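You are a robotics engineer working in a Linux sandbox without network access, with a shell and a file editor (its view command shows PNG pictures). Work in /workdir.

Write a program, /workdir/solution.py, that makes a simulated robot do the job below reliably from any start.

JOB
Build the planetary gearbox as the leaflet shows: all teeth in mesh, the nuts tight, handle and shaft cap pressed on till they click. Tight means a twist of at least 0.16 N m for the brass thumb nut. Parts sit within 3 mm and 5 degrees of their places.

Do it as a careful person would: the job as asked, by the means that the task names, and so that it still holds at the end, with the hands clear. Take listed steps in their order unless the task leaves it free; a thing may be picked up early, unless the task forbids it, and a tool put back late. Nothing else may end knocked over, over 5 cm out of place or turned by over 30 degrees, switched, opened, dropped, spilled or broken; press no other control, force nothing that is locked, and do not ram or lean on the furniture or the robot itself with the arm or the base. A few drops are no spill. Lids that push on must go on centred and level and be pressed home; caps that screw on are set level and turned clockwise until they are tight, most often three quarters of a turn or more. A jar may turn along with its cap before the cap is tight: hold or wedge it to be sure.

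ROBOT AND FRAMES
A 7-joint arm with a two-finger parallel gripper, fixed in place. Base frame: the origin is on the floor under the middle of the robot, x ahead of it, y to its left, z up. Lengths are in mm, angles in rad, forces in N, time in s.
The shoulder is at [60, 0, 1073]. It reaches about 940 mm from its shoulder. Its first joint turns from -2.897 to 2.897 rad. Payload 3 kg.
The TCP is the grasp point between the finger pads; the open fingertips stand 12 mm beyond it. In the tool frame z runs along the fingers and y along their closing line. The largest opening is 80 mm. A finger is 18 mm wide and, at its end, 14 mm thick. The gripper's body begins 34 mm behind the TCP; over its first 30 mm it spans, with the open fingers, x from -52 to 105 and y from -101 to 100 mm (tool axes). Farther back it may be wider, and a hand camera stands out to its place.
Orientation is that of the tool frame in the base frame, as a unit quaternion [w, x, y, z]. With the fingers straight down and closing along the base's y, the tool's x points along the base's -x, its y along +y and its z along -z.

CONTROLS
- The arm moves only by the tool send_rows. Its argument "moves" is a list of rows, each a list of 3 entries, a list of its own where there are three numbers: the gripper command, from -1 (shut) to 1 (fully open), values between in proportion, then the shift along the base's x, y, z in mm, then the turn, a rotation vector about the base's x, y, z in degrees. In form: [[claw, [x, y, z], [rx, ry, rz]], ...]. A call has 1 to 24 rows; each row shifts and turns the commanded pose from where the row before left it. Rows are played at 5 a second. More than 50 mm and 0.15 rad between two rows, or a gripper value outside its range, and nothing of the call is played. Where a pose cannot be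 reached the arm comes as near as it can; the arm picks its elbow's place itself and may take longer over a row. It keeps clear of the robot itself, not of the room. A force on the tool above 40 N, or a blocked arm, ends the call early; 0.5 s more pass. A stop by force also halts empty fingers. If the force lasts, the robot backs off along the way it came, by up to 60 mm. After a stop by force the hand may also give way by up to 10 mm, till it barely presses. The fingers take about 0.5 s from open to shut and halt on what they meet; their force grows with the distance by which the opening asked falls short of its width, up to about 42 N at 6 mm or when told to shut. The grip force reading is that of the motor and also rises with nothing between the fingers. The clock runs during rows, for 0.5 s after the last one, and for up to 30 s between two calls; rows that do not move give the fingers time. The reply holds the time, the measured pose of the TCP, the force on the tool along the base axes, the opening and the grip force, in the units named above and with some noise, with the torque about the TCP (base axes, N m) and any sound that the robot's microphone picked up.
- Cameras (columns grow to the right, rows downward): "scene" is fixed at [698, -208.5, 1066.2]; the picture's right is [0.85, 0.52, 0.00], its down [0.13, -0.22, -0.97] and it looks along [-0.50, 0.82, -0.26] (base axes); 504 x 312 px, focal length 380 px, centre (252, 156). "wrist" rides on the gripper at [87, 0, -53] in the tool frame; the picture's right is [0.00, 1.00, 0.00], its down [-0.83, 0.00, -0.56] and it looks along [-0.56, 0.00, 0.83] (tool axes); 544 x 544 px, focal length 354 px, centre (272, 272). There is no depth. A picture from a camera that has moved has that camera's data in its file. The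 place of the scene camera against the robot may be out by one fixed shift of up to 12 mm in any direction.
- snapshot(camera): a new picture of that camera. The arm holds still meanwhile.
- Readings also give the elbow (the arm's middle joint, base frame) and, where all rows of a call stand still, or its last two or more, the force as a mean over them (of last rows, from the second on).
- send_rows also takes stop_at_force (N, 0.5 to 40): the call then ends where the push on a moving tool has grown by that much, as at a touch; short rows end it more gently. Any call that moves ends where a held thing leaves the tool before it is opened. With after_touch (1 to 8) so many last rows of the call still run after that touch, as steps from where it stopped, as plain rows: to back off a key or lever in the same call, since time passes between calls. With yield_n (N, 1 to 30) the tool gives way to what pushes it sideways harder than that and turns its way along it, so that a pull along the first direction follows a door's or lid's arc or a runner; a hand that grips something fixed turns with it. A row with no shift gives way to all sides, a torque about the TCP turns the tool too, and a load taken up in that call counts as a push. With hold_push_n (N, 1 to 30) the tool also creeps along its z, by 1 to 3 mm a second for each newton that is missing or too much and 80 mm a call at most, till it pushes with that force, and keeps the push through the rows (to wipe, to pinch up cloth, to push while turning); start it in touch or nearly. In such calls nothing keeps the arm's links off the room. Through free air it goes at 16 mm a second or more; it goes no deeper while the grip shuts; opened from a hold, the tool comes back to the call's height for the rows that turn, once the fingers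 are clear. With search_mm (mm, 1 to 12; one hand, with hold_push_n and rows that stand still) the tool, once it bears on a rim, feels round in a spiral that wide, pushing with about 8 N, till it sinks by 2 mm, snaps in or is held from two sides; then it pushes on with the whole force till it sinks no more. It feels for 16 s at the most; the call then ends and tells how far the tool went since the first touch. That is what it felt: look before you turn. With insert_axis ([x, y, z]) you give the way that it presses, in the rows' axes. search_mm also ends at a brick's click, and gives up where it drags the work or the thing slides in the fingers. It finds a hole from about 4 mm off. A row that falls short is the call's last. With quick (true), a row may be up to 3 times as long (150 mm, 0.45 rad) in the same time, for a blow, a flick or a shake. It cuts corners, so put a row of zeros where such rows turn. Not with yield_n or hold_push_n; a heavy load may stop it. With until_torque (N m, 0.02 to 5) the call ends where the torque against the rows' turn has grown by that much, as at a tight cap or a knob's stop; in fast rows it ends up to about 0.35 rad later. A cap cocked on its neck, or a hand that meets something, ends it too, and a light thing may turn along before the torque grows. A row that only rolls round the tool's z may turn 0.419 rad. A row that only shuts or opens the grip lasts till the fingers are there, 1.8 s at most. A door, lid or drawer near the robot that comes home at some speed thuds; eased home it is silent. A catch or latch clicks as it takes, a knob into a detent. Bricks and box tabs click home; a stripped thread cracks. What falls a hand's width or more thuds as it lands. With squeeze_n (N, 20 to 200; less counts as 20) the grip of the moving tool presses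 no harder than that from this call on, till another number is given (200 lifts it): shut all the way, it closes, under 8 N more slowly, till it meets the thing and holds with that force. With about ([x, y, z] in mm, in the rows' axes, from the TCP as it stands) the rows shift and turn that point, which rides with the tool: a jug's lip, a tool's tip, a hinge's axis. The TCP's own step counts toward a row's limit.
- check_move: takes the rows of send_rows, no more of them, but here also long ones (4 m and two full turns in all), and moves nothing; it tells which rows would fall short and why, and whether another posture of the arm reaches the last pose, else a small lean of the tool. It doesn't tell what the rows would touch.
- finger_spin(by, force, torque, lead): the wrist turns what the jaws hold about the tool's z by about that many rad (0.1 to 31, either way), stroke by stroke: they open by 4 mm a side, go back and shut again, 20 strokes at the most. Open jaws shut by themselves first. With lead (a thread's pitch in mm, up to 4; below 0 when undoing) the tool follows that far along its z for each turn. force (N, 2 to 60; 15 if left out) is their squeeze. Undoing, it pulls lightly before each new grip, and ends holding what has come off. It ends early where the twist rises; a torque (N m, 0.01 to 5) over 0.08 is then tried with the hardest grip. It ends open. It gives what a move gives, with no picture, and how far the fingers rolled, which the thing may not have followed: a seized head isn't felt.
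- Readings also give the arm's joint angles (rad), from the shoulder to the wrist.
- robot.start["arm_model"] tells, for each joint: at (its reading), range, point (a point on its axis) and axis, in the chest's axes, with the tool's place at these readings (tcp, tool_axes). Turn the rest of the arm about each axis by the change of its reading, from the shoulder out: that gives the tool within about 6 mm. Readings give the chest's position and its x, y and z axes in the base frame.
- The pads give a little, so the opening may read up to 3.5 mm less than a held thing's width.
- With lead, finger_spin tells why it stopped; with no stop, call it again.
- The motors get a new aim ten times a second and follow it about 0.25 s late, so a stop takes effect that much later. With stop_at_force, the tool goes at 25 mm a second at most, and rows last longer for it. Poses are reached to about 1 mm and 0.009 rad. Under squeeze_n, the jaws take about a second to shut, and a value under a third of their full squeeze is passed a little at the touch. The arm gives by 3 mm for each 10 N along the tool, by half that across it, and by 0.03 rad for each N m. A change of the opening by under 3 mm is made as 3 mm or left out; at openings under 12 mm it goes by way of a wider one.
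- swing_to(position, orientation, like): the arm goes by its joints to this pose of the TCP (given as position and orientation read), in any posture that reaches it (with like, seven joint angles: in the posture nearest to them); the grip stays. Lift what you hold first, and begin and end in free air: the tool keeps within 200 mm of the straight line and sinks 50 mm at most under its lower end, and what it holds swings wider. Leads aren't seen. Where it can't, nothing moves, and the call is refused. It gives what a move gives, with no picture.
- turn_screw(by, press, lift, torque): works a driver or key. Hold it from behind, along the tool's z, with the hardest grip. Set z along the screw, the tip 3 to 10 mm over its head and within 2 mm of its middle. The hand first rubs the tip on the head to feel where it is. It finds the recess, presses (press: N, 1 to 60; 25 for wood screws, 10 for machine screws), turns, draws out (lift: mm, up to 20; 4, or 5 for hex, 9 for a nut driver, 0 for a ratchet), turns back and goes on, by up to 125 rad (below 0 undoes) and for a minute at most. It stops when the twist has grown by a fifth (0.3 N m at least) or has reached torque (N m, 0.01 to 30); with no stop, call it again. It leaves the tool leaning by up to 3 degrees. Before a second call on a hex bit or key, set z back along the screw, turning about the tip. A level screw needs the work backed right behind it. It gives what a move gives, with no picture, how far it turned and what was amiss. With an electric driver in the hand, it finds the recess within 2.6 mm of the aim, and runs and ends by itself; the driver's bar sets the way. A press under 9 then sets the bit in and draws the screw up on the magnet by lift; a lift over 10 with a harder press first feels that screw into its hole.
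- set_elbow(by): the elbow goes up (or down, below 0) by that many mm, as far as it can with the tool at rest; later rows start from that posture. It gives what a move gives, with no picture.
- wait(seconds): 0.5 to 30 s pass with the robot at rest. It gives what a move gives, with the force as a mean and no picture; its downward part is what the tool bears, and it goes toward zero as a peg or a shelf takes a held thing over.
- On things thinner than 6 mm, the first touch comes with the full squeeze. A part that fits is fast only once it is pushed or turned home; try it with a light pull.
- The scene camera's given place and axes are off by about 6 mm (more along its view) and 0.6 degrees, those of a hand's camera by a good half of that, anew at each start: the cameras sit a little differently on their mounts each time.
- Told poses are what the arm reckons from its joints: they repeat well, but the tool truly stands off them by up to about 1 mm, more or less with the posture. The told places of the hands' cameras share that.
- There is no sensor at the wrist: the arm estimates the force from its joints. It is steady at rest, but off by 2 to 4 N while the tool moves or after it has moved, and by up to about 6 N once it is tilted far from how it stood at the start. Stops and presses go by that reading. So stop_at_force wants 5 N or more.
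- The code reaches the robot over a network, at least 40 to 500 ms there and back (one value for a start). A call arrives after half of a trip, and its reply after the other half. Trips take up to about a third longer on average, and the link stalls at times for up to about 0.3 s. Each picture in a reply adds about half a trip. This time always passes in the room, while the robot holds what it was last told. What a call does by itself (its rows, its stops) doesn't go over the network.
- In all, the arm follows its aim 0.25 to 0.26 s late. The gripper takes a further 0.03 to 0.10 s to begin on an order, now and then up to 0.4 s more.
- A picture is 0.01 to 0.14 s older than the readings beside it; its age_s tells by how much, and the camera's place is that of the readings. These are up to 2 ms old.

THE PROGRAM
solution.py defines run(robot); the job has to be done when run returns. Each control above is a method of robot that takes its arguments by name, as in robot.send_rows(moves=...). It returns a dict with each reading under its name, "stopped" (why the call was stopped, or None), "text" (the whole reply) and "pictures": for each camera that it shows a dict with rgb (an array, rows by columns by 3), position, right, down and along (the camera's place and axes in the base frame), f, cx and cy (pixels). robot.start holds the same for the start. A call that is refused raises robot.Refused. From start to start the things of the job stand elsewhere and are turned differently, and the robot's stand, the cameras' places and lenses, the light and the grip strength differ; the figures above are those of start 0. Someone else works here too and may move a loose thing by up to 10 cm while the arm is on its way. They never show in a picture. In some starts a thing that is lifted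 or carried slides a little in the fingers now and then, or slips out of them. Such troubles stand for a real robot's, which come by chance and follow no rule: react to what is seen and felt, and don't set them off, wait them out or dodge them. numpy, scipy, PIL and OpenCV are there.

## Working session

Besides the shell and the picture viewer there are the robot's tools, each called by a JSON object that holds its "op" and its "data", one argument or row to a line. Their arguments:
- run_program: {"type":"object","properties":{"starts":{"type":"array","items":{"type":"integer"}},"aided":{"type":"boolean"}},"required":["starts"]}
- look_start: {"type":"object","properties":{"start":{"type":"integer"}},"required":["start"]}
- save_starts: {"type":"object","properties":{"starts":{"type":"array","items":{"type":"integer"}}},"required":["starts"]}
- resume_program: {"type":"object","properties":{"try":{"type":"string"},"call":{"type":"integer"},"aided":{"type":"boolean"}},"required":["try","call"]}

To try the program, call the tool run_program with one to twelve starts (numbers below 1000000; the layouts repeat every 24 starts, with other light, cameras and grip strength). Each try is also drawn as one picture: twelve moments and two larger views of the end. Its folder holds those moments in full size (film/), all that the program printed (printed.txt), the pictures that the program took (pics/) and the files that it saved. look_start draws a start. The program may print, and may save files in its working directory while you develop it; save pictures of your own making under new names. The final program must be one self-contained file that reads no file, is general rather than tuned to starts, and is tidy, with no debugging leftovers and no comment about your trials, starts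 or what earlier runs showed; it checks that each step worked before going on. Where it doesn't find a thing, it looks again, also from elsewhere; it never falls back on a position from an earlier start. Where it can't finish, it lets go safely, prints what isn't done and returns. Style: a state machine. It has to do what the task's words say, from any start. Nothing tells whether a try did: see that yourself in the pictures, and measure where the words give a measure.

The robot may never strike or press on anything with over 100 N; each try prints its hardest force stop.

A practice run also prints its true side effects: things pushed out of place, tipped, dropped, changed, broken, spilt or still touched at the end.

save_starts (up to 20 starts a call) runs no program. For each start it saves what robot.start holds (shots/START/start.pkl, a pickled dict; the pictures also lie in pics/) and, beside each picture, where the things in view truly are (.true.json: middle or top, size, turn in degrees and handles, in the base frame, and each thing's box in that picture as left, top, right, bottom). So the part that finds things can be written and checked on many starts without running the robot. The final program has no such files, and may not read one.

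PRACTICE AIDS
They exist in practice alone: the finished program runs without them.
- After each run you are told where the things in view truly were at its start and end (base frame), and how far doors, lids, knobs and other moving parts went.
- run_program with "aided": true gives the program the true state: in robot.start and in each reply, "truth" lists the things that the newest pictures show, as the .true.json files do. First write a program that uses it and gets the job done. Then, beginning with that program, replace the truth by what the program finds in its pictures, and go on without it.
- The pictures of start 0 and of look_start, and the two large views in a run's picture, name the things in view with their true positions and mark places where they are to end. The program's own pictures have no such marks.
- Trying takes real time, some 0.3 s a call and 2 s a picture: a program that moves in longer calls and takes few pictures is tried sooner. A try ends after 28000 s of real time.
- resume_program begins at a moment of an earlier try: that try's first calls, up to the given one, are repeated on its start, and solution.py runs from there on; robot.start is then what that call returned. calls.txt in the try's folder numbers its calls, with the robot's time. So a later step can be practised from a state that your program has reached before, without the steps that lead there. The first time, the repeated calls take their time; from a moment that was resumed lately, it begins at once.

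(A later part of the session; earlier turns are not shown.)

```bash
cd /workdir; cat runs/022_start2/printed.txt; tail -5 runs/022_start2/calls.txt;  python dev/lg.py 022_start2 400 448 -v | cut -c1-200; grep -A40 "===== spin" runs/022_start2/log.txt | grep -v miss | cut -c1-200 | head -18
```

```text
Stopped: the hand cannot get at the handle
Not fitted: handle.
Not made sure of: the cap is down, but was not felt or heard to be fast
579 1153.3 s send_rows
580 1153.5 s snapshot
581 1155.8 s send_rows
582 1156.1 s snapshot
583 1171.5 s send_rows
===== choose nut 686.9 call 400
REAL 1798678650.20 65.04
PLAN nut ((2.0), array([483.55, 8.84, 764.48, -0.75, -0.05, 0.06]))
PLAN nut ((2.1), array([530.05, 3.54, 764.59, -6.17, -0.03, -0.01]))
PLAN nut ((2.1), array([432.52, 1.89, 764.34, -4.09, 0.04, -0.13]))
===== approach nut 686.9 call 400
{} t691.7 p[538.3, 73.4, 811.6] F[0.9, 0.9, -0.8] gap57.6 q7 1.14 
VIEW 94
RESIGHT [-0.42 0.31 -0.55 0.32 -0.05 -0. ] 0.69 [0.7]
{} t695.2 p[538.5, 73.9, 812.4] F[1.4, 0.1, 0.0] gap36.8 q7 -0.10 
{} t696.2 p[537.0, 74.1, 795.3] F[2.8, 0.3, -0.7] gap36.8 q7 -0.12 
{'stop_at_force': 8} t698.3 p[537.6, 74.8, 768.6] F[2.0, 0.2, -0.6] gap36.8 q7 -0.14 
VIEW 95
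DOWN [-0.39 0.48 -0.18 0.57 0.28 -0. ] 0.63 [537.3 74.67 748.8 ]
{'stop_at_force': 8} t699.9 p[536.8, 73.8, 764.0] F[2.1, -0.4, 0.0] gap36.8 q7 -0.15 
===== take nut 699.9 call 407
{} t701.1 p[536.8, 74.1, 764.2] F[2.1, -0.2, 0.0] gap22.7 q7 -0.15 
{} t702.6 p[536.9, 74.6, 778.4] F[1.0, 0.5, -1.6] gap22.7 q7 -0.14 
===== carry nut 702.6 call 409
{} t706.2 p[628.1, 312.0, 848.6] F[0.6, 0.1, 0.8] gap22.7 q7 0.14 
===== align nut 706.2 call 410
VIEW 96
BOX True [-0.52 -0.32 0.51 -0.01 0.01 0.07 0. 0. 0. ] [0.65 0. 0.67 0.35 0. 0.35 0.72] angle 59.4 tip [0. 0. 0.]
HELD [ 0.03 -0.12 0.84 0.28 -0.68 0. ] 0.84
OFFSET [ 0.58 -0.24 29.56 1.15 -0.6 -79.65] drop 0.0
{} t710.1 p[627.6, 311.7, 850.2] F[0.7, 0.4, -0.8] gap22.7 q7 -1.11 
===== align nut 710.1 call 412
VIEW 97
BOX True [ 0.29 -0.01 0.21 -0.04 0.01 -0.06 0. 0. 0. ] [0.64 0. 0.53 0.63 0. 0.35 0.66] angle 59.4 tip [0. 0. 0.]
HELD [ 0.18 -0.08 0.78 0.27 -0.02 0. ] 0.76
OFFSET [-0.34 -0.58 31.57 -0.39 -0.09 0.05] drop 0.0
{} t711.9 p[628.2, 311.8, 834.7] F[0.4, -0.8, 0.0] gap22.7 q7 -1.11 
{} t712.9 p[628.2, 313.2, 834.6] F[0.9, 0.7, -0.6] gap22.7 q7 -1.11 
{} t713.8 p[627.0, 311.7, 831.6] F[0.6, 0.0, -1.8] gap22.7 q7 -1.10 
{} t714.8 p[628.1, 313.1, 830.6] F[1.3, 0.6, -0.1] gap22.7 q7 -1.12 
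AIMED [ 0.16 0.82 11.97 0.26 -0.04 0.45]
===== lower nut 714.8 call 417
{'stop_at_force': 8} t716.6 p[627.9, 312.1, 824.3] F[-2.5, 0.9, -0.1] gap22.7 q7 -1.11 
===== spin nut 716.6 call 418
{} t719.6 p[627.8, 313.2, 823.8] F[0.1, 3.6, -0.2] gap22.7 q7 1.60 
{} t724.0 p[628.3, 312.1, 823.3] F[1.0, 0.5, 0.3] gap33.9 q7 -3.07 
{} t728.2 p[627.8, 312.7, 822.7] F[0.2, 4.6, -0.8] gap22.7 q7 1.60 
{} t732.6 p[628.5, 310.9, 822.4] F[0.8, 0.5, -0.2] gap33.9 q7 -3.07 
{} t736.9 p[628.1, 312.7, 822.0] F[-0.2, 5.3, -0.4] gap23.0 q7 1.61 
{} t741.7 p[628.0, 312.0, 822.1] F[0.5, 0.6, 0.2] gap33.9 q7 -3.06 
{} t745.9 p[628.2, 312.5, 821.5] F[1.9, 5.7, -0.1] gap23.0 q7 1.61 
{} t750.7 p[628.7, 312.0, 821.7] F[0.9, -0.3, -1.2] gap33.9 q7 -3.05 
{} t754.9 p[628.2, 312.6, 820.3] F[0.7, 5.6, -0.9] gap22.7 q7 1.60 
{} t759.7 p[627.9, 311.5, 820.5] F[0.8, -0.5, 0.1] gap33.9 q7 -3.05 
{} t763.9 p[628.2, 312.3, 819.6] F[-0.1, 4.4, -0.2] gap22.7 q7 1.61 
{} t768.9 p[628.7, 311.8, 819.6] F[1.4, 0.7, 0.7] gap33.9 q7 -3.05 
{} t773.1 p[628.2, 312.6, 818.8] F[1.6, 4.1, 1.2] gap22.7 q7 1.62 
{} t777.6 p[628.4, 311.6, 818.1] F[1.7, 0.3, 0.2] gap33.9 q7 -3.04 
{} t780.7 p[628.6, 312.8, 817.8] F[-1.0, 4.2, 0.8] gap23.0 q7 -0.14 
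{} t782.7 p[628.4, 311.8, 818.4] F[1.0, -0.1, 0.4] gap33.9 q7 -1.08 
===== tighten nut 782.7 call 434
REAL 1798679009.39
finger_spin {'by': 25, 'force': 15, 'torque': 0.25, 'lead': 1.0} t855.0 p[627.8, 312.3, 817.4] F[1.1, -0.9, -0.3] T[0.09, 0.39, -0.04] gap36.5 q7 2.08 mean force: [1.14, -0.87, -0.24] | fingers rolled
finger_spin {'by': 25, 'force': 15, 'torque': 0.25, 'lead': 1.0} t889.6 p[627.4, 312.8, 817.5] F[0.3, -0.9, 1.5] T[0.17, 0.11, -0.1] gap36.8 q7 0.17 mean force: [0.26, -0.88, 1.54] | fingers rolled: 4
REAL 1798679463.77
wait {'seconds': 0.6} t891.0 p[627.4, 312.8, 817.5] F[0.2, -0.9, 1.5] T[0.16, 0.11, -0.1] gap36.8 q7 0.17 mean force: [0.24, -0.93, 1.55]
{} t892.1 p[627.4, 312.8, 817.5] F[0.0, -1.0, 1.6] gap22.7 q7 0.17 
wait {'seconds': 0.6} t893.5 p[627.4, 312.8, 817.5] F[0.3, -1.0, 1.5] T[0.26, 0.15, -0.04] gap22.7 q7 0.16 mean force: [0.21, -0.91, 1.6]
{} t894.9 p[627.3, 312.8, 817.5] F[0.7, -0.8, -0.2] gap23.0 q7 0.20 
{} t896.2 p[627.3, 312.8, 817.5] F[0.3, 0.1, -0.3] gap23.0 q7 0.23 
{} t897.6 p[627.3, 312.8, 817.5] F[0.9, 0.1, -0.4] gap23.0 q7 0.27 
{} t898.9 p[627.3, 312.8, 817.5] F[0.5, 0.3, -1.2] gap23.0 q7 0.31 
{} t899.9 p[627.3, 312.8, 817.5] F[0.6, 0.1, -1.2] gap34.2 q7 0.32 
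wait {'seconds': 0.6} t901.4 p[627.3, 312.8, 817.5] F[0.6, 0.1, -1.2] T[-0.01, 0.2, -0.13] gap34.2 q7 0.32 mean force: [0.63, 0.06, -1.25]
===== retreat nut 901.4 call 445
{} t903.0 p[627.4, 312.5, 852.5] F[1.1, -0.5, 0.5] gap34.2 q7 0.31 
{} t904.4 p[627.3, 312.5, 852.3] F[0.9, -0.7, 0.6] gap80.0 q7 0.31 
===== check nut 904.4 call 447
VIEW 98
BOX True [-0.14 0.13 0.29 0.01 -0.01 0.1 0. 0. 0. ] [0.67 0. 0.6 0.31 0. 0. 0.76] angle 59.4 tip [0. 0. 0.]
ON SEAT [-0.24 0.1 0.52 -0.22 1.2 -0. ] 0.81
===== spin nut 716.6 call 418
send_rows {} t719.6 p[627.8, 313.2, 823.8] F[0.1, 3.6, -0.2] T[-0.17, 0.25, 0.05] gap22.7 q7 1.60 
send_rows {} t724.0 p[628.3, 312.1, 823.3] F[1.0, 0.5, 0.3] T[-0.1, 0.01, 0.03] gap33.9 q7 -3.07 
send_rows {} t728.2 p[627.8, 312.7, 822.7] F[0.2, 4.6, -0.8] T[0.0, 0.09, 0.05] gap22.7 q7 1.60 
send_rows {} t732.6 p[628.5, 310.9, 822.4] F[0.8, 0.5, -0.2] T[-0.18, 0.19, -0.17] gap33.9 q7 -3.07 
send_rows {} t736.9 p[628.1, 312.7, 822.0] F[-0.2, 5.3, -0.4] T[-0.12, 0.2, -0.09] gap23.0 q7 1.61 
send_rows {} t741.7 p[628.0, 312.0, 822.1] F[0.5, 0.6, 0.2] T[-0.02, 0.02, -0.03] gap33.9 q7 -3.06 
send_rows {} t745.9 p[628.2, 312.5, 821.5] F[1.9, 5.7, -0.1] T[-0.13, 0.26, -0.14] gap23.0 q7 1.61 
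send_rows {} t750.7 p[628.7, 312.0, 821.7] F[0.9, -0.3, -1.2] T[-0.05, 0.09, -0.17] gap33.9 q7 -3.05 
send_rows {} t754.9 p[628.2, 312.6, 820.3] F[0.7, 5.6, -0.9] T[-0.04, 0.18, -0.2] gap22.7 q7 1.60 
send_rows {} t759.7 p[627.9, 311.5, 820.5] F[0.8, -0.5, 0.1] T[-0.05, 0.08, -0.05] gap33.9 q7 -3.05 
send_rows {} t763.9 p[628.2, 312.3, 819.6] F[-0.1, 4.4, -0.2] T[-0.03, 0.14, -0.08] gap22.7 q7 1.61 
send_rows {} t768.9 p[628.7, 311.8, 819.6] F[1.4, 0.7, 0.7] T[-0.14, 0.23, -0.26] gap33.9 q7 -3.05 
send_rows {} t773.1 p[628.2, 312.6, 818.8] F[1.6, 4.1, 1.2] T[0.13, 0.44, 0.13] gap22.7 q7 1.62 
send_rows {} t777.6 p[628.4, 311.6, 818.1] F[1.7, 0.3, 0.2] T[-0.03, 0.15, 0.01] gap33.9 q7 -3.04 
send_rows {} t780.7 p[628.6, 312.8, 817.8] F[-1.0, 4.2, 0.8] T[-0.17, 0.1, -0.01] gap23.0 q7 -0.14 
send_rows {} t782.7 p[628.4, 311.8, 818.4] F[1.0, -0.1, 0.4] T[0.06, 0.08, -0.07] gap33.9 q7 -1.08 
===== tighten nut 782.7 call 434
```

View /workdir/runs/022_start2/film.png

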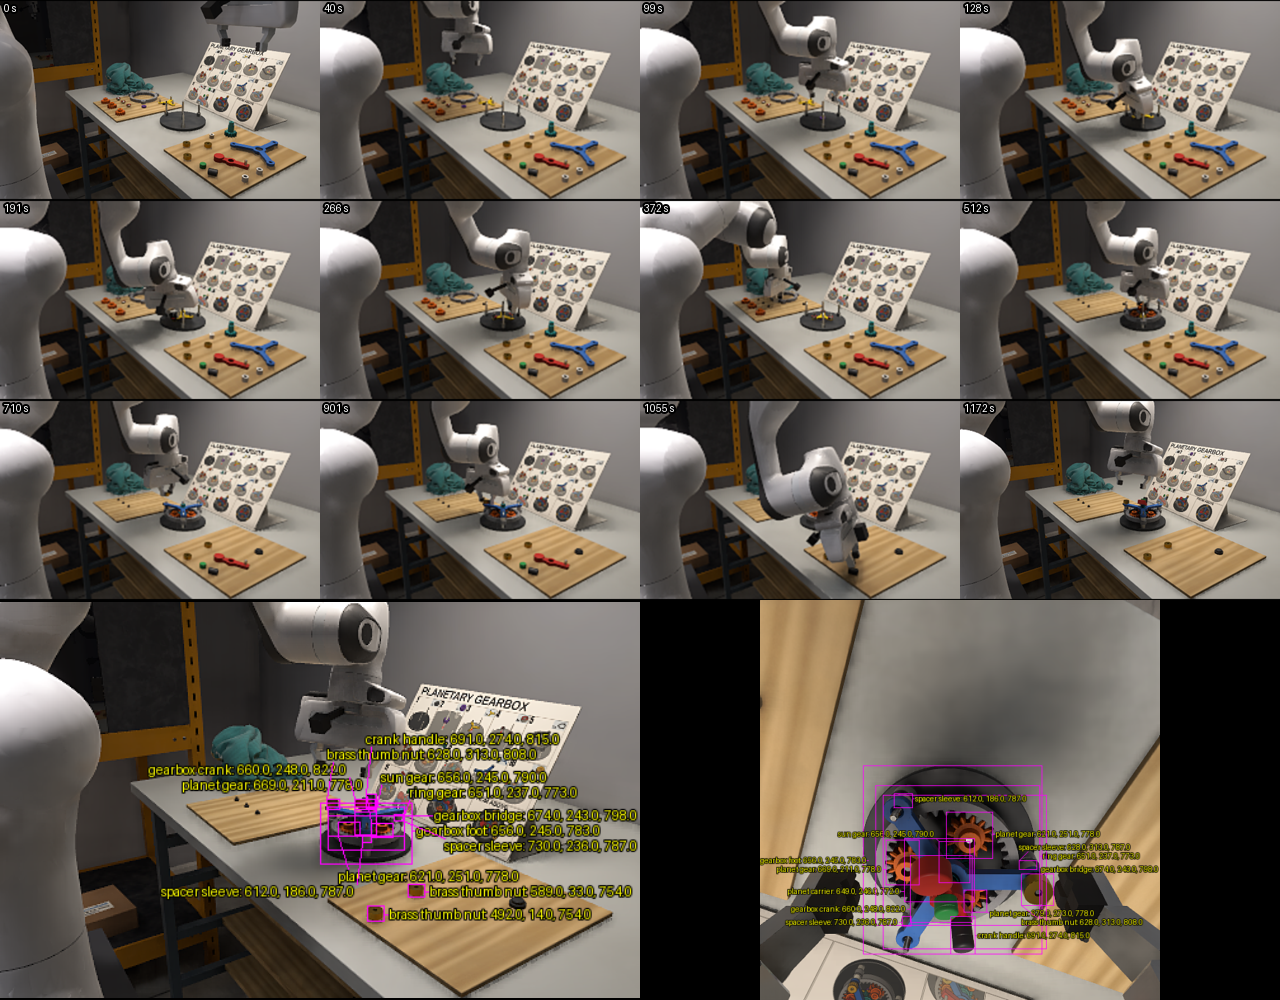

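```bash
cd /workdir; python dev/lg.py 022_start0 73 200 | cut -c1-200
```

```text
===== choose bearing 136.4 call 73
REAL 1798677908.73 28.34
PLAN bearing ((6.1), array([786.59, 94.65, 765.07, 5.98, 0.88, -7.67]))
PLAN bearing ((3.9), array([709.44, 88.74, 764.54, -6.4 , -0. , 0.34]))
PLAN bearing ((3.8), array([747.61, 91.87, 764.11, -2.5 , 0.02, 0.16]))
===== approach bearing 136.4 call 73
{} t144.4 p[35.8, 747.1, 811.6] F[-1.0, -1.7, 1.6] gap55.6 q7 1.47 stops so far: 1, the hardest at 53 N
VIEW 25
RESIGHT [ 0.87 0.41 -0.48 0.11 0.24 -0. ] 0.71 [0.9]
{} t148.1 p[36.3, 747.5, 811.5] F[-0.5, -0.3, -0.3] gap34.7 q7 0.19 stops so far: 1, the hardest at 53 N
{} t149.0 p[35.9, 747.8, 796.0] F[-0.1, -0.1, 1.1] gap34.7 q7 0.18 stops so far: 1, the hardest at 53 N
{'stop_at_force': 8} t151.1 p[36.4, 747.5, 767.5] F[0.0, -0.4, 0.9] gap34.7 q7 0.18 stops so far: 1, the hardest at 53 N
VIEW 26
DOWN [ 0.73 0.41 -0.44 0.44 0.61 -0. ] 0.58 [ 36.31 747.58 751.67]
{'stop_at_force': 8} t152.6 p[36.9, 747.3, 764.3] F[-0.7, 0.0, 0.4] gap34.7 q7 0.18 stops so far: 1, the hardest at 53 N
===== take bearing 152.6 call 80
{} t155.2 p[37.1, 747.7, 778.2] F[-0.6, -1.1, 0.1] gap20.6 q7 0.18 stops so far: 1, the hardest at 53 N
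===== carry bearing 155.2 call 82
{} t159.1 p[332.4, 618.4, 845.8] F[-1.4, -0.6, 0.2] gap20.6 q7 -1.02 stops so far: 1, the hardest at 53 N
===== align bearing 159.1 call 83
VIEW 27
BOX True [ 0.1 0.04 0.16 0.01 -0.01 -0.01 -0.22 -0.7 -0.6 ] [0.77 0. 0.67] angle 59.6 tip [-0.7 -0.6 0. ]
HELD [-0.39 -0.05 -0.11 0.12 -0.24 -0. ] 0.39
SLID 0.7 [-1.89 -0.06 0.82 0.27 -1.2 -0. ] 0.44
SLID 8.4 [-3.15 -0.06 1.6 0.38 -1.98 0. ] 0.47
OFFSET [ 1.14 1.59 65.83 0.51 -1.09 79.45] drop 0.0
{} t163.0 p[331.5, 617.3, 846.8] F[-0.5, -0.7, 0.9] gap20.6 q7 0.23 stops so far: 1, the hardest at 53 N
{} t163.9 p[330.5, 616.2, 843.3] F[0.1, -0.6, 1.4] gap20.6 q7 0.23 stops so far: 1, the hardest at 53 N
{'stop_at_force': 10} t166.2 p[331.8, 617.9, 805.4] F[1.4, -1.1, -0.1] gap20.6 q7 0.23 stops so far: 1, the hardest at 53 N
===== align bearing 166.2 call 87
VIEW 28
BOX True [-0.08 -0.2 -0.07 0.01 -0.01 -0.13 0.33 0.93 0.08] [0.66 0. 0.63] angle 59.9 tip [ 0.23 -0.52 0. ]
HELD [ 0.34 -0.01 -0.41 0.31 1.68 0. ] 0.73
OFFSET [ 0.56 1.21 26.53 -0.73 0.14 0.08] drop 0.0
{} t167.7 p[331.4, 616.1, 802.6] F[0.9, -1.2, 0.4] gap20.6 q7 0.24 stops so far: 1, the hardest at 53 N
{} t168.6 p[331.0, 616.9, 801.1] F[0.7, -1.8, 1.2] gap20.6 q7 0.23 stops so far: 1, the hardest at 53 N
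{} t169.5 p[331.1, 616.8, 798.8] F[0.4, -1.4, 1.0] gap20.6 q7 0.24 stops so far: 1, the hardest at 53 N
AIMED [-0.14 0.11 19.93 -0.17 0.06 -0.34]
===== start bearing 169.5 call 91
{'stop_at_force': 8} t170.8 p[331.3, 616.9, 795.9] F[-0.7, -0.9, 1.4] gap20.6 q7 0.23 stops so far: 1, the hardest at 53 N
{} t172.7 p[329.4, 623.4, 789.1] F[-0.9, -1.5, 0.1] gap20.6 q7 0.32 stops so far: 1, the hardest at 53 N
{'hold_push_n': 9, } t174.6 p[329.5, 623.8, 785.3] F[-1.0, -0.2, 8.6] gap20.6 q7 0.32 | stops so far: 1, the hardest at 53 N
{'hold_push_n': 13, } t176.5 p[329.8, 623.7, 784.8] F[-1.1, 1.4, 11.5] gap20.6 q7 0.32 | stops so far: 1, the hardest at 53 N
{'hold_push_n': 17, } t178.5 p[330.0, 623.0, 782.1] F[-1.7, 2.1, 14.9] gap20.6 q7 0.32 | stops so far: 1, the hardest at 53 N
{'hold_push_n': 4, } t180.8 p[329.5, 622.6, 782.2] F[-0.4, 2.4, 3.2] gap20.6 q7 0.32 | stops so far: 1, the hardest at 53 N
VIEW 29
BOX True [-0.03 0.07 -0.01 0.02 -0.01 0.15 3.07 -1.32 -0.2 ] [0.69 0.02 0.65] angle 63.0 tip [ 5.3 11.22 0. ]
HELD [ 0.12 0.01 -0.43 0.28 1.18 0. ] 0.77
STARTED [2.57 9.46 0.51]
{} t183.4 p[328.9, 625.5, 796.8] F[-0.4, -1.9, -0.2] gap31.6 q7 0.32 stops so far: 1, the hardest at 53 N
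===== press bearing 183.4 call 100
{} t185.1 p[329.6, 618.4, 815.1] F[-0.4, -1.3, 0.4] gap11.6 q7 0.22 stops so far: 1, the hardest at 53 N
VIEW 30
BOX True [0.07 0.44 0.05 0. 0. 0.08 1.54 0.8 0.83] [0.71 0. 0.72] angle 64.5 tip [3.72 7. 0. ]
ON SEAT [-0.31 1.53 10.97 -0.78 0.81 -0. ] 0.73
{'stop_at_force': 12} t186.9 p[327.8, 623.3, 800.2] F[1.2, -1.2, 1.4] gap11.6 q7 0.23 stops so far: 1, the hardest at 53 N
{'stop_at_force': 12} t187.8 p[327.8, 623.6, 795.1] F[-1.2, -1.6, 2.0] gap11.6 q7 0.23 stops so far: 1, the hardest at 53 N
{'stop_at_force': 12} t188.7 p[328.3, 621.2, 792.4] F[1.5, -0.3, 0.7] gap11.6 q7 0.22 stops so far: 1, the hardest at 53 N
{} t190.6 p[327.2, 623.9, 789.7] F[-1.0, -0.6, 1.9] gap11.6 q7 0.25 stops so far: 1, the hardest at 53 N
{'hold_push_n': 23, } t193.7 p[328.4, 621.9, 777.8] F[-3.8, -1.4, 24.5] gap11.6 q7 0.25 | stops so far: 1, the hardest at 53 N
PRESSED -0.53 False
{'hold_push_n': 4, } t196.0 p[327.8, 620.7, 778.4] F[-1.2, -0.3, 3.9] gap11.6 q7 0.24 | stops so far: 1, the hardest at 53 N
{} t197.8 p[326.1, 624.3, 797.6] F[-0.6, -0.9, 0.8] gap11.6 q7 0.24 stops so far: 1, the hardest at 53 N
===== retreat bearing 197.8 call 109
{} t199.5 p[325.9, 624.8, 844.3] F[0.3, -0.1, 0.7] gap11.6 q7 0.23 stops so far: 1, the hardest at 53 N
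===== check bearing 200.8 call 111
VIEW 31
BOX True [-0.02 -0.29 0.04 0. 0.01 -0.04 0.28 1.03 2.38] [0.79 0. 0.73] angle 64.8 tip [4.16 8.93 0. ]
ON SEAT [ 0.05 -0.2 0.16 0.72 -0.9 0. ] 0.59
===== choose bearing 200.8 call 112
REAL 1798677991.46 34.01
===== steer bearing 200.8 call 112
SETBACK the carrier does not stay where it is put
{} t203.2 p[314.6, 560.6, 818.4] F[-0.9, -1.4, 0.9] gap18.0 q7 0.49 stops so far: 1, the hardest at 53 N
VIEW 32
BOX True [-0. -0.06 0.05 0. 0. 0.05 -0.1 0.35 0.25] [0.7 0.2 0.75 0.6 ] angle 64.7 tip [4.5 9.18 0. ]
{'stop_at_force': 8} t204.9 p[313.1, 563.7, 805.5] F[-1.8, -1.3, 1.2] gap18.0 q7 0.50 stops so far: 1, the hardest at 53 N
{'stop_at_force': 8} t206.2 p[314.3, 561.5, 793.4] F[0.3, -1.0, 1.4] gap18.0 q7 0.50 stops so far: 1, the hardest at 53 N
{} t209.3 p[315.8, 556.7, 789.2] F[0.3, -0.3, 0.3] gap6.5 q7 0.42 stops so far: 1, the hardest at 53 N
{} t213.5 p[315.6, 556.3, 828.8] F[-0.3, -0.6, 0.0] gap18.5 q7 0.41 stops so far: 1, the hardest at 53 N
VIEW 33
BOX True [-0.22 -0.16 -0.13 0.01 0. 0.05 -0.2 -0.22 -0.65] [0.71 0.09 0.79 0.4 ] angle 64.5 tip [-0.22 -0.65 0. ]
===== choose bearing 213.5 call 122
REAL 1798678003.44 34.60
PLAN bearing ((10.3), array([786.59, 94.65, 765.07, 5.98, 0.88, -7.67]))
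PLAN bearing ((4.6), array([709.44, 88.74, 764.54, -6.4 , -0. , 0.34]))
===== approach bearing 213.5 call 122
{} t219.9 p[75.7, 708.9, 810.0] F[-0.3, -0.4, 0.9] gap56.4 q7 1.54 stops so far: 1, the hardest at 53 N
VIEW 34
RESIGHT [ 0.99 0.33 -0.93 0.29 0.27 -0. ] 0.69 [0.85]
{} t223.7 p[76.2, 708.8, 810.3] F[0.5, -0.7, 0.9] gap35.5 q7 0.29 stops so far: 1, the hardest at 53 N
{} t224.7 p[76.3, 709.2, 795.5] F[0.0, -0.7, 0.6] gap35.5 q7 0.29 stops so far: 1, the hardest at 53 N
{'stop_at_force': 8} t226.8 p[76.4, 709.3, 768.4] F[-0.1, -0.6, 0.3] gap35.5 q7 0.29 stops so far: 1, the hardest at 53 N
VIEW 35
DOWN [ 0.51 0.33 -0.48 0.69 0.5 -0. ] 0.56 [ 76.12 709.53 752.06]
{'stop_at_force': 8} t228.2 p[75.8, 709.9, 764.3] F[-0.3, -0.8, 0.0] gap35.5 q7 0.29 stops so far: 1, the hardest at 53 N
===== take bearing 228.2 call 129
{} t230.8 p[75.6, 709.2, 778.5] F[1.0, 0.3, 0.1] gap20.7 q7 0.29 stops so far: 1, the hardest at 53 N
===== carry bearing 230.8 call 131
{} t235.1 p[315.3, 556.3, 843.5] F[-0.4, -1.3, -0.7] gap20.7 q7 1.00 stops so far: 1, the hardest at 53 N
===== align bearing 235.1 call 132
VIEW 36
BOX True [ 0.19 0.07 0.03 0.01 0. -0.01 -0.23 0.16 0.5 ] [0.66 0.02 0.8 0.61] angle 64.3 tip [-0.06 -0.15 0. ]
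HELD [-0.23 -0.01 0.22 0.47 0.59 0. ] 0.50
SLID 0.7 [-1.44 -0.02 1.01 0.56 -0.74 0. ] 0.52
SLID 8.4 [-2.91 -0.03 1.95 0.39 -1.82 -0. ] 0.53
OFFSET [ -0.14 -0.58 65.31 -0.91 1.28 -79.71] drop 0.0
{} t239.3 p[315.2, 556.3, 843.4] F[-0.6, -0.8, 0.1] gap20.7 q7 -0.24 stops so far: 1, the hardest at 53 N
{} t240.2 p[315.9, 556.6, 840.8] F[1.3, -0.9, 0.3] gap20.7 q7 -0.24 stops so far: 1, the hardest at 53 N
{'stop_at_force': 10} t242.5 p[314.6, 557.4, 802.9] F[-1.1, -1.0, 0.8] gap20.7 q7 -0.22 stops so far: 1, the hardest at 53 N
===== align bearing 242.5 call 136
VIEW 37
BOX True [ 0. 0.03 -0.12 0.01 0.01 -0.02 0.12 0.02 -0.17] [0.64 0.04 0.71 0.53] angle 64.4 tip [-0.04 -0.33 0. ]
HELD [-0.01 -0.08 -0.03 0.1 1.73 -0. ] 0.62
OFFSET [-0.77 0.58 25.08 -1.55 0.23 0.23] drop 0.0
{} t244.1 p[316.2, 556.2, 801.8] F[-1.2, -1.3, -0.3] gap20.7 q7 -0.22 stops so far: 1, the hardest at 53 N
{} t245.0 p[314.7, 557.0, 799.7] F[-0.1, 0.0, 0.2] gap20.7 q7 -0.21 stops so far: 1, the hardest at 53 N
{} t245.9 p[315.6, 557.2, 797.6] F[0.3, -0.8, 0.3] gap20.7 q7 -0.22 stops so far: 1, the hardest at 53 N
{} t246.8 p[314.6, 555.9, 798.0] F[-0.7, -0.1, 1.1] gap20.7 q7 -0.21 stops so far: 1, the hardest at 53 N
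AIMED [-0.77 -0.92 20.18 0.3 -0.36 -0.12]
===== start bearing 246.8 call 141
{'stop_at_force': 8} t248.1 p[315.9, 557.0, 793.7] F[-0.8, -0.4, 1.2] gap20.7 q7 -0.21 stops so far: 1, the hardest at 53 N
{} t250.0 p[311.5, 552.6, 788.5] F[2.0, 1.1, 0.9] gap20.7 q7 -0.00 stops so far: 1, the hardest at 53 N
{'hold_push_n': 9, } t251.9 p[311.4, 553.3, 785.8] F[-1.9, -2.8, 7.1] gap20.7 q7 -0.00 | stops so far: 1, the hardest at 53 N
{'hold_push_n': 13, } t253.8 p[311.5, 553.1, 785.4] F[-1.8, -3.7, 12.1] gap20.7 q7 0.00 | stops so far: 1, the hardest at 53 N
{'hold_push_n': 17, } t255.7 p[312.0, 553.5, 783.5] F[-2.7, -3.3, 14.5] gap20.7 q7 0.00 | stops so far: 1, the hardest at 53 N
{'hold_push_n': 4, } t258.0 p[312.2, 553.4, 783.4] F[0.0, -0.5, 4.1] gap20.7 q7 0.00 | stops so far: 1, the hardest at 53 N
VIEW 38
BOX True [ 0.21 0.6 -0.23 -0. -0. -0.01 0.16 1.5 0.34] [0.55 0.23 0.61 0.56] angle 64.5 tip [-11.66 -0.66 0. ]
HELD [-0.02 -0. -0.12 -0.27 1.42 0. ] 0.55
SLID 0.7 [ 0.49 0.03 -0.43 -0.42 1.82 -0.02] 0.54
STARTED [ 0.46 11.48 1.41]
{} t261.0 p[309.6, 549.4, 799.5] F[-1.2, -0.5, 0.3] gap31.8 q7 -0.01 stops so far: 1, the hardest at 53 N
===== press bearing 261.0 call 150
{} t262.8 p[313.9, 555.5, 816.6] F[-0.6, -1.5, -0.7] gap11.7 q7 -0.06 stops so far: 1, the hardest at 53 N
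VIEW 39
BOX True [-0.33 -0.58 -0.22 -0. 0. -0.01 1.56 4.9 -1.09] [0.68 0.04 0.58 0.34] angle 66.1 tip [-1.51 -1.46 0. ]
ON SEAT [-0.34 -0.33 12.51 -1.3 1.13 -0. ] 0.62
{'stop_at_force': 12} t264.4 p[315.8, 554.6, 805.3] F[0.2, -1.7, 0.7] gap11.7 q7 -0.14 stops so far: 1, the hardest at 53 N
{'stop_at_force': 12} t265.6 p[316.4, 554.4, 798.6] F[-0.9, -0.3, 0.1] gap11.7 q7 -0.14 stops so far: 1, the hardest at 53 N
{'stop_at_force': 12} t266.5 p[316.2, 555.4, 797.4] F[-0.9, -0.8, 0.2] gap11.7 q7 -0.14 stops so far: 1, the hardest at 53 N
{} t268.4 p[311.0, 551.0, 792.0] F[0.5, -0.9, 0.7] gap11.7 q7 0.06 stops so far: 1, the hardest at 53 N
{'hold_push_n': 23, } t271.5 p[311.9, 552.2, 780.7] F[-2.4, -3.9, 17.8] gap11.7 q7 0.07 | stops so far: 1, the hardest at 53 N
PRESSED 2.52 False
{'hold_push_n': 30, } t274.6 p[312.5, 552.5, 777.6] F[-5.5, -8.3, 30.8] gap11.7 q7 0.08 | stops so far: 1, the hardest at 53 N
PRESSED -0.57 False
{'hold_push_n': 4, } t276.9 p[311.8, 549.8, 777.5] F[0.3, -0.4, 4.5] gap11.7 q7 0.07 | stops so far: 1, the hardest at 53 N
{} t278.6 p[308.0, 545.5, 797.0] F[-0.3, -1.6, 0.9] gap11.7 q7 0.06 stops so far: 1, the hardest at 53 N
===== retreat bearing 278.6 call 160
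{} t280.3 p[308.5, 545.0, 844.0] F[-0.6, -1.4, -0.2] gap11.7 q7 0.01 stops so far: 1, the hardest at 53 N
===== check bearing 281.6 call 162
VIEW 40
BOX False [ 0.15 0.03 -0.14 -0. 0. 0.01 -1.99 -0.85 0.84] [0.71 0.07 0.23 0.24] angle 64.1 tip [-8.07 0.07 0. ]
BOX True [ 0.01 -0.18 -0.31 0.01 -0.01 -0.07 -0.36 -0.44 0.09] [0.66 0.06 0.73 0.55] angle 181.7 tip [-0.44 0.09 0. ]
ON SEAT [-0.06 0. -2.48 -0.56 0.45 -0. ] 0.14
{} t285.9 p[374.0, 572.8, 878.6] F[-0.4, -0.7, -0.2] gap79.6 q7 0.89 stops so far: 1, the hardest at 53 N
VIEW 41
BOX True [-0.02 0.11 -0.24 0.01 -0.01 0.08 0.18 -0.31 -0.2 ] [0.7 0.05 0.59 0.52] angle 181.9 tip [-0.75 -0.12 0. ]
ON SEAT [-0.17 -0.08 -1.78 -0.86 -0.15 -0. ] 0.16
===== search bearing 285.9 call 165
SETBACK it cannot be found
{} t287.6 p[359.4, 546.6, 889.0] F[0.9, -0.5, 1.1] gap79.6 q7 0.89 stops so far: 1, the hardest at 53 N
VIEW 42
{} t291.5 p[354.8, 537.5, 929.1] F[-0.6, -0.6, 0.0] gap79.6 q7 -0.49 stops so far: 1, the hardest at 53 N
VIEW 43
{} t294.0 p[320.8, 476.4, 889.0] F[-0.7, -0.6, 1.1] gap79.6 q7 0.05 stops so far: 1, the hardest at 53 N
VIEW 44
BOX True [ 0.03 -0.07 -0.1 0. -0.01 -0.16 -0.03 -0.19 -0.02] [0.79 0. 0.58 0.67] angle 181.9 tip [-0.93 -0.13 0. ]
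 seen bearing [446.22 723.67 819.69] 0.29 (array([457.11, 722.24, 826.92]), 30, np.False_)
 seen bearing [318.22 575.67 747.69] 0.41 (array([316.71, 568.07, 747.58]), 76, np.True_)
 seen bearing [424.22 703.67 819.69] 0.31 (array([425.64, 700.67, 829.83]), 88, np.False_)
 seen bearing [492.22 633.67 819.69] 0.35 (array([500.29, 641.23, 824.91]), 90, np.False_)
DETECT bearing [(array([316.71, 568.07, 747.58]), 76)]
===== choose bearing 294.0 call 171
REAL 1798678107.33 42.65
PLAN bearing None
PLAN bearing None
PLAN bearing None
PLAN bearing None
PLAN bearing None
===== withdraw bearing 294.0 call 171
{} t303.4 p[320.6, 476.2, 910.0] F[-0.3, -0.4, 0.7] gap79.6 q7 0.05 stops so far: 1, the hardest at 53 N
===== report bearing 303.4 call 172
```

```bash
cd /workdir; python dev/lg.py 022_start4 118 250 | cut -c1-200
```

```text
===== choose bearing 192.2 call 118
REAL 1798677980.78 37.60
PLAN bearing ((4.8), array([709.92, 87.74, 761.23, -5.73, -0.03, 0.16]))
PLAN bearing ((4.8), array([672.39, 84.33, 763.5 , -5.1 , 0.02, 0.22]))
===== approach bearing 192.2 call 118
VIEW 34
RESIGHT [ 0.82 -1.21 1.53 0.19 0.09 -0. ] 0.65 [0.86]
VIEW 35
DOWN [-0.16 -1.29 2.55 -0.27 0.69 -0. ] 0.50 [ 87.78 708.04 751.78]
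===== take bearing 206.3 call 125
===== carry bearing 208.7 call 127
===== align bearing 213.0 call 128
VIEW 36
BOX True [-0.01 0.15 0.23 -0. 0. -0.09 0.01 0.36 0.03] [0.72 0. 0.6 0.61] angle 65.8 tip [ 0.32 -0.04 0. ]
HELD [-0.12 -0.15 0.68 0.39 1.34 -0. ] 0.47
SLID 0.7 [-1.03 -0.16 1.33 1.22 0.39 -0. ] 0.47
SLID 8.4 [-1.68 -0.15 1.77 1.32 -0.27 -0. ] 0.47
OFFSET [ 0.15 -0.89 64.44 -1.86 -0.01 -79.94] drop 0.0
===== align bearing 219.7 call 132
VIEW 37
BOX True [ 0. -0.07 0.15 0. 0.01 0.07 -0.06 -0.12 0.3 ] [0.65 0.02 0.61 0.54] angle 65.8 tip [0.2 0.25 0. ]
HELD [-0.02 -0.14 0.59 0.37 1.15 -0. ] 0.47
SLID 0.7 [-0.36 -0.2 0.82 0.64 1.03 -0. ] 0.47
SLID 8.4 [-0.14 -0.18 0.68 0.65 1.19 -0. ] 0.48
OFFSET [ 0.31 -0.08 24.97 0.19 0.48 -0.1 ] drop 0.0
AIMED [-0.19 0.02 23.07 -0.22 -0.08 -0.1 ]
===== start bearing 221.3 call 134
{'hold_push_n': 9, } t226.5 p[375.1, 482.1, 784.5] F[-0.9, -1.0, 7.0] gap21.1 q7 -0.61 
{'hold_push_n': 13, } t228.3 p[375.8, 482.7, 780.8] F[0.8, -1.2, 10.5] gap21.1 q7 -0.61 
{'hold_push_n': 4, } t230.5 p[375.8, 482.6, 780.5] F[1.3, -0.1, 5.8] gap21.1 q7 -0.61 
VIEW 38
BOX True [-0.1 0.2 0.13 -0. -0. 0.07 0.14 0.52 0.51] [0.53 0. 0.53 0.51] angle 65.9 tip [-12.61 -0.82 0. ]
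HELD [-0.12 -0.03 0.36 0.01 1.53 0. ] 0.43
SLID 0.7 [-0.39 -0.05 0.54 -0.04 1.47 -0. ] 0.44
SLID 8.4 [-0.63 -0.08 0.69 -0.03 1.31 0. ] 0.44
STARTED [0.65 9.25 0.39]
===== press bearing 233.9 call 142
VIEW 39
BOX True [-0.15 -0.68 -0.02 0. -0. -0.1 0.51 4.16 -0.91] [0.66 0.04 0.49 0.3 ] angle 66.4 tip [-2.77 -1.36 0. ]
ON SEAT [-0.14 -0.43 11.1 -0.24 0.81 -0. ] 0.54
{'hold_push_n': 23, } t243.3 p[376.1, 480.9, 776.9] F[-3.0, -4.4, 21.2] gap12.1 q7 -0.50 
PRESSED -0.81 False
{'hold_push_n': 4, } t245.5 p[376.0, 480.2, 777.4] F[2.2, 2.9, 3.6] gap11.9 q7 -0.50 
===== retreat bearing 247.1 call 151
===== check bearing 249.9 call 153
VIEW 40
BOX False [ 0.09 0.35 -0.21 0. 0. -0.01 -1.72 2.8 0.52] [0.69 0.03 0.25 0.28] angle 64.7 tip [-4.41 -0.29 0. ]
BOX True [-0.02 0.16 -0.34 0.01 -0. -0.08 -0.28 -0.43 -0.02] [0.64 0.04 0.67 0.56] angle 184.1 tip [-0.43 -0.02 0. ]
ON SEAT [ 0.04 -0.14 -2.78 -0.32 0.52 0. ] 0.14
VIEW 41
BOX True [-0.13 0.05 -0.4 0.02 -0. 0.11 -0.05 -0.47 -0.28] [0.68 0.04 0.53 0.5 ] angle 184.1 tip [-0.9 -0.3 0. ]
ON SEAT [ 0.03 0.2 -3.02 -0.49 0.73 0. ] 0.14
===== search bearing 254.2 call 156
SETBACK it cannot be found
VIEW 42
VIEW 43
VIEW 44
BOX True [ 0.11 -0.06 -0.15 -0.01 -0. -0.15 -0.04 -0.42 -0.58] [0.76 0. 0.51 0.64] angle 184.1 tip [-1.32 -0.88 0. ]
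 seen bearing [385.06 500.68 747.01] 0.31 (array([379.41, 493.22, 754.23]), 79, np.False_)
 seen bearing [523.06 638.68 807.01] 0.47 (array([536.64, 629.72, 795.96]), 0, np.False_)
DETECT bearing []
VIEW 45
VIEW 46
VIEW 47
BOX True [-0.17 0.01 -0.03 -0.01 0. -0.04 0.08 0.26 -0.58] [0.73 0. 0.49 0.54] angle 184.1 tip [-1.06 -1.47 0. ]
 seen bearing [405.06 322.68 807.01] 0.15 (array([399.9 , 326.35, 809.6 ]), 0, np.False_)
 seen bearing [373.06 328.68 819.01] 0.19 (array([373. , 328.85, 815.11]), 0, np.False_)
 seen bearing [471.06 702.68 795.01] 0.24 (array([470.6 , 708.32, 787.82]), 0, np.False_)
 seen bearing [471.06 686.68 807.01] 0.24 (array([470.88, 699.55, 793.66]), 0, np.False_)
 seen bearing [489.06 672.68 795.01] 0.24 (array([488.51, 676.25, 785.55]), 0, np.False_)
 seen bearing [487.06 688.68 783.01] 0.23 (array([501.07, 698.76, 775.57]), 90, np.True_)
 seen bearing [471.06 670.68 819.01] 0.19 (array([470.93, 692.01, 798.01]), 0, np.False_)
DETECT bearing []
VIEW 48
VIEW 49
VIEW 50
VIEW 51
VIEW 52
VIEW 53
VIEW 54
VIEW 55
VIEW 56
VIEW 57
VIEW 58
VIEW 59
BOX True [-0.02 0.01 -0. -0.01 0. -0.01 0.05 -0.07 -0.13] [0.72 0. 0.49 0.54] angle 184.2 tip [-1.14 -1.6 0. ]
 seen bearing [485.58 693.21 779.01] 0.24 (array([501.22, 701.74, 772.85]), 90, np.True_)
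 seen bearing [ 555.58 1047.21 747.01] 0.50 (array([ 549.29, 1032. , 747.63]), 90, np.True_)
 seen bearing [ 547.58 1021.21 759.01] 0.50 (array([ 547.95, 1028.88, 750.49]), 90, np.True_)
 seen bearing [ 565.58 1075.21 747.01] 0.39 (array([ 559.71, 1065.72, 731.68]), 90, np.False_)
 seen bearing [533.58 979.21 779.01] 0.42 (array([532.81, 980.97, 773.76]), 90, np.True_)
 seen bearing [641.58 981.21 759.01] 0.49 (array([647.48, 979.39, 750.26]), 90, np.True_)
 seen bearing [609.58 945.21 779.01] 0.47 (array([615.38, 939.52, 775.68]), 90, np.True_)
DETECT bearing [(array([ 549.29, 1032. , 747.63]), 90)]
===== choose bearing 300.8 call 192
REAL 1798678109.16 55.07
PLAN bearing ((4.9), array([672.39, 84.33, 763.5 , -5.1 , 0.02, 0.22]))
PLAN bearing None
===== approach bearing 300.8 call 192
VIEW 60
RESIGHT [-0.36 0.74 -2.1 0.16 -0.17 0. ] 0.52 [0.91]
VIEW 61
DOWN [ 0.94 0.2 -0.46 0.2 -0.88 0. ] 0.41 [127.22 669.26 751.04]
===== take bearing 320.9 call 199
===== carry bearing 323.3 call 201
===== align bearing 327.4 call 202
VIEW 62
BOX True [ 0.15 0.4 -0.22 0.01 -0. 0.16 -0.22 -0.09 0.23] [0.76 0. 0.57 0.44] angle 184.0 tip [-1.22 -1.36 0. ]
HELD [-0.12 0.19 -0. -0.26 -0.68 -0. ] 0.35
SLID 0.7 [ 0.04 0.15 -0.31 -1.05 1.76 -0.05] 0.37
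SLID 8.4 [-3.13 -0.14 1.89 -0.45 -2.36 -0. ] 0.40
OFFSET [-0.91 -1.9 66.71 1.02 -1.98 79.86] drop 0.0
===== align bearing 334.4 call 206
VIEW 63
BOX False [-0.02 -0.14 -0.19 0.03 -0.01 -0.01 0.26 -0.26 0.28] [0.65 0. 0.41 0.44] angle 184.2 tip [-1.49 -1.09 0. ]
BOX True [ 0.03 -0.13 -0.26 0.01 -0.01 0.01 0.28 0.13 0.17] [0.67 0. 0.47 0.51] angle 424.3 tip [0.13 0.17 0. ]
HELD [-0.11 -0.03 -0.21 -0.29 1.73 0. ] 0.60
OFFSET [ 59.9 20.22 25.26 -0.39 2.06 -60.15] drop 0.0
SETBACK its seat keeps moving
===== align bearing 342.7 call 210
VIEW 64
BOX True [-0.02 0.15 -0.22 0.01 -0.01 -0.05 -0.04 -0.1 -0.25] [0.68 0.01 0.51 0.41] angle 424.2 tip [ 0.04 -0.08 0. ]
HELD [-0.03 -0.11 -0.31 -0.14 1.64 0. ] 0.48
SLID 0.7 [ 0.51 -0.05 -0.62 -0.31 2.2 -0.01] 0.48
SLID 8.4 [ 0.16 -0.08 -0.4 -0.31 1.94 -0.01] 0.48
OFFSET [-0.12 0.1 24.69 -0.18 -0.25 0.01] drop 0.0
AIMED [-0.02 0.1 23.29 -0.18 -0.25 0.01]
===== start bearing 344.4 call 212
{'hold_push_n': 9, } t349.6 p[374.9, 481.9, 784.3] F[-1.7, -1.4, 6.4] gap21.2 q7 -0.60 
{'hold_push_n': 13, } t351.4 p[375.2, 482.9, 781.1] F[0.1, -3.2, 12.6] gap21.1 q7 -0.60 
{'hold_push_n': 4, } t353.6 p[375.4, 483.1, 780.5] F[3.2, 1.7, 2.9] gap21.1 q7 -0.60 
VIEW 65
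BOX True [ 0.2 0.08 -0.14 -0. -0. 0.01 1.08 0.92 0.12] [0.54 0. 0.5 0.49] angle 425.3 tip [-12.25 -0.85 0. ]
HELD [ 0.01 -0.06 -0.64 -0.15 0.3 0. ] 0.16
SLID 0.7 [ 0.91 0.1 -2.92 -0.63 2.61 -0.03] 0.34
SLID 8.4 [ 0.54 0.09 -2.69 -0.55 2.43 -0.02] 0.35
STARTED [ 0.92 12.09 0.66]
===== press bearing 356.5 call 220
VIEW 66
BOX True [-0.11 -0.37 -0.28 0. 0.01 0.18 0.08 -0.99 2.36] [0.66 0.04 0.64 0.51] angle 425.4 tip [-7.73 1.89 0. ]
ON SEAT [-1.41 -0.63 10.07 -0.24 -0.34 -0. ] 0.46
{'hold_push_n': 23, } t366.3 p[376.5, 481.5, 784.2] F[-3.5, -4.5, 23.2] gap12.1 q7 -0.48 
PRESSED 6.77 False
{'hold_push_n': 30, } t369.3 p[376.5, 481.5, 784.1] F[-4.6, -5.9, 28.7] gap12.1 q7 -0.48 
PRESSED 6.67 False
{'hold_push_n': 30, } t372.3 p[376.5, 481.5, 784.1] F[-4.6, -5.9, 28.8] gap12.1 q7 -0.48 
PRESSED 6.67 False
{'hold_push_n': 4, } t374.5 p[376.2, 480.7, 784.3] F[2.4, 1.7, 4.5] gap12.1 q7 -0.48 
===== retreat bearing 376.1 call 231
===== check bearing 378.9 call 233
VIEW 67
BOX True [ 0.05 0.06 -0.26 0. 0. -0.15 2.7 -0.21 2.7 ] [0.68 0.06 0.66 0.42] angle 428.1 tip [-7.44 2.02 0. ]
ON SEAT [-0.93 -0.11 6.86 -0.34 -0.97 -0. ] 0.74
SETBACK it does not go home
===== choose bearing 378.9 call 234
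REAL 1798678225.49 61.61
===== press bearing 378.9 call 234
VIEW 68
BOX True [ 0.25 -0.05 -0.19 0. 0. 0.07 -0.33 0.02 0.33] [0.65 0.03 0.66 0.57] angle 427.7 tip [-7.42 2.35 0. ]
ON SEAT [-0.54 -0.46 5.92 -0.88 -1.17 -0. ] 0.53
{'hold_push_n': 23, } t388.7 p[377.1, 479.2, 783.7] F[-1.5, -3.3, 22.3] gap12.2 q7 -0.45 
PRESSED 6.18 False
{'hold_push_n': 30, } t391.7 p[377.1, 479.1, 783.5] F[-3.1, -4.0, 30.2] gap12.2 q7 -0.45 
PRESSED 5.98 False
{'hold_push_n': 30, } t394.6 p[377.1, 479.1, 783.5] F[-3.4, -4.2, 30.2] gap12.2 q7 -0.45 
PRESSED 5.98 False
{'hold_push_n': 4, } t396.9 p[376.6, 478.6, 783.7] F[1.5, 3.7, 6.3] gap12.1 q7 -0.45 
===== retreat bearing 398.5 call 245
===== check bearing 401.3 call 247
VIEW 69
BOX True [-0.28 0.3 -0.12 0. -0. -0. 1.77 -0.3 3.54] [0.67 0.05 0.65 0.46] angle 429.5 tip [-7.49 2.56 0. ]
ON SEAT [-1.12 -0.1 6.49 -0.64 0.32 0. ] 0.69
SETBACK it does not go home
===== choose bearing 401.3 call 248
REAL 1798678279.85 62.03
===== press bearing 401.3 call 248
VIEW 70
BOX True [ 0.23 -0.3 -0.27 -0. -0. -0.04 -0.26 -0.02 -0. ] [0.67 0.03 0.66 0.5 ] angle 429.3 tip [-7.52 2.55 0. ]
ON SEAT [-0.61 -0.4 5.42 -1.32 -0.95 -0. ] 0.57
{'hold_push_n': 23, } t411.3 p[377.7, 478.5, 783.4] F[0.4, -4.8, 23.3] gap11.9 q7 -0.41 
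PRESSED 5.96 False
{'hold_push_n': 30, } t414.3 p[377.8, 478.4, 783.2] F[-1.2, -4.4, 29.3] gap11.9 q7 -0.41 
PRESSED 5.76 False
{'hold_push_n': 30, } t417.3 p[377.8, 478.4, 783.2] F[-1.2, -4.5, 29.4] gap11.9 q7 -0.41 
PRESSED 5.76 False
{'hold_push_n': 4, } t419.5 p[377.9, 477.0, 784.0] F[2.1, 2.0, 4.9] gap11.9 q7 -0.41 
```

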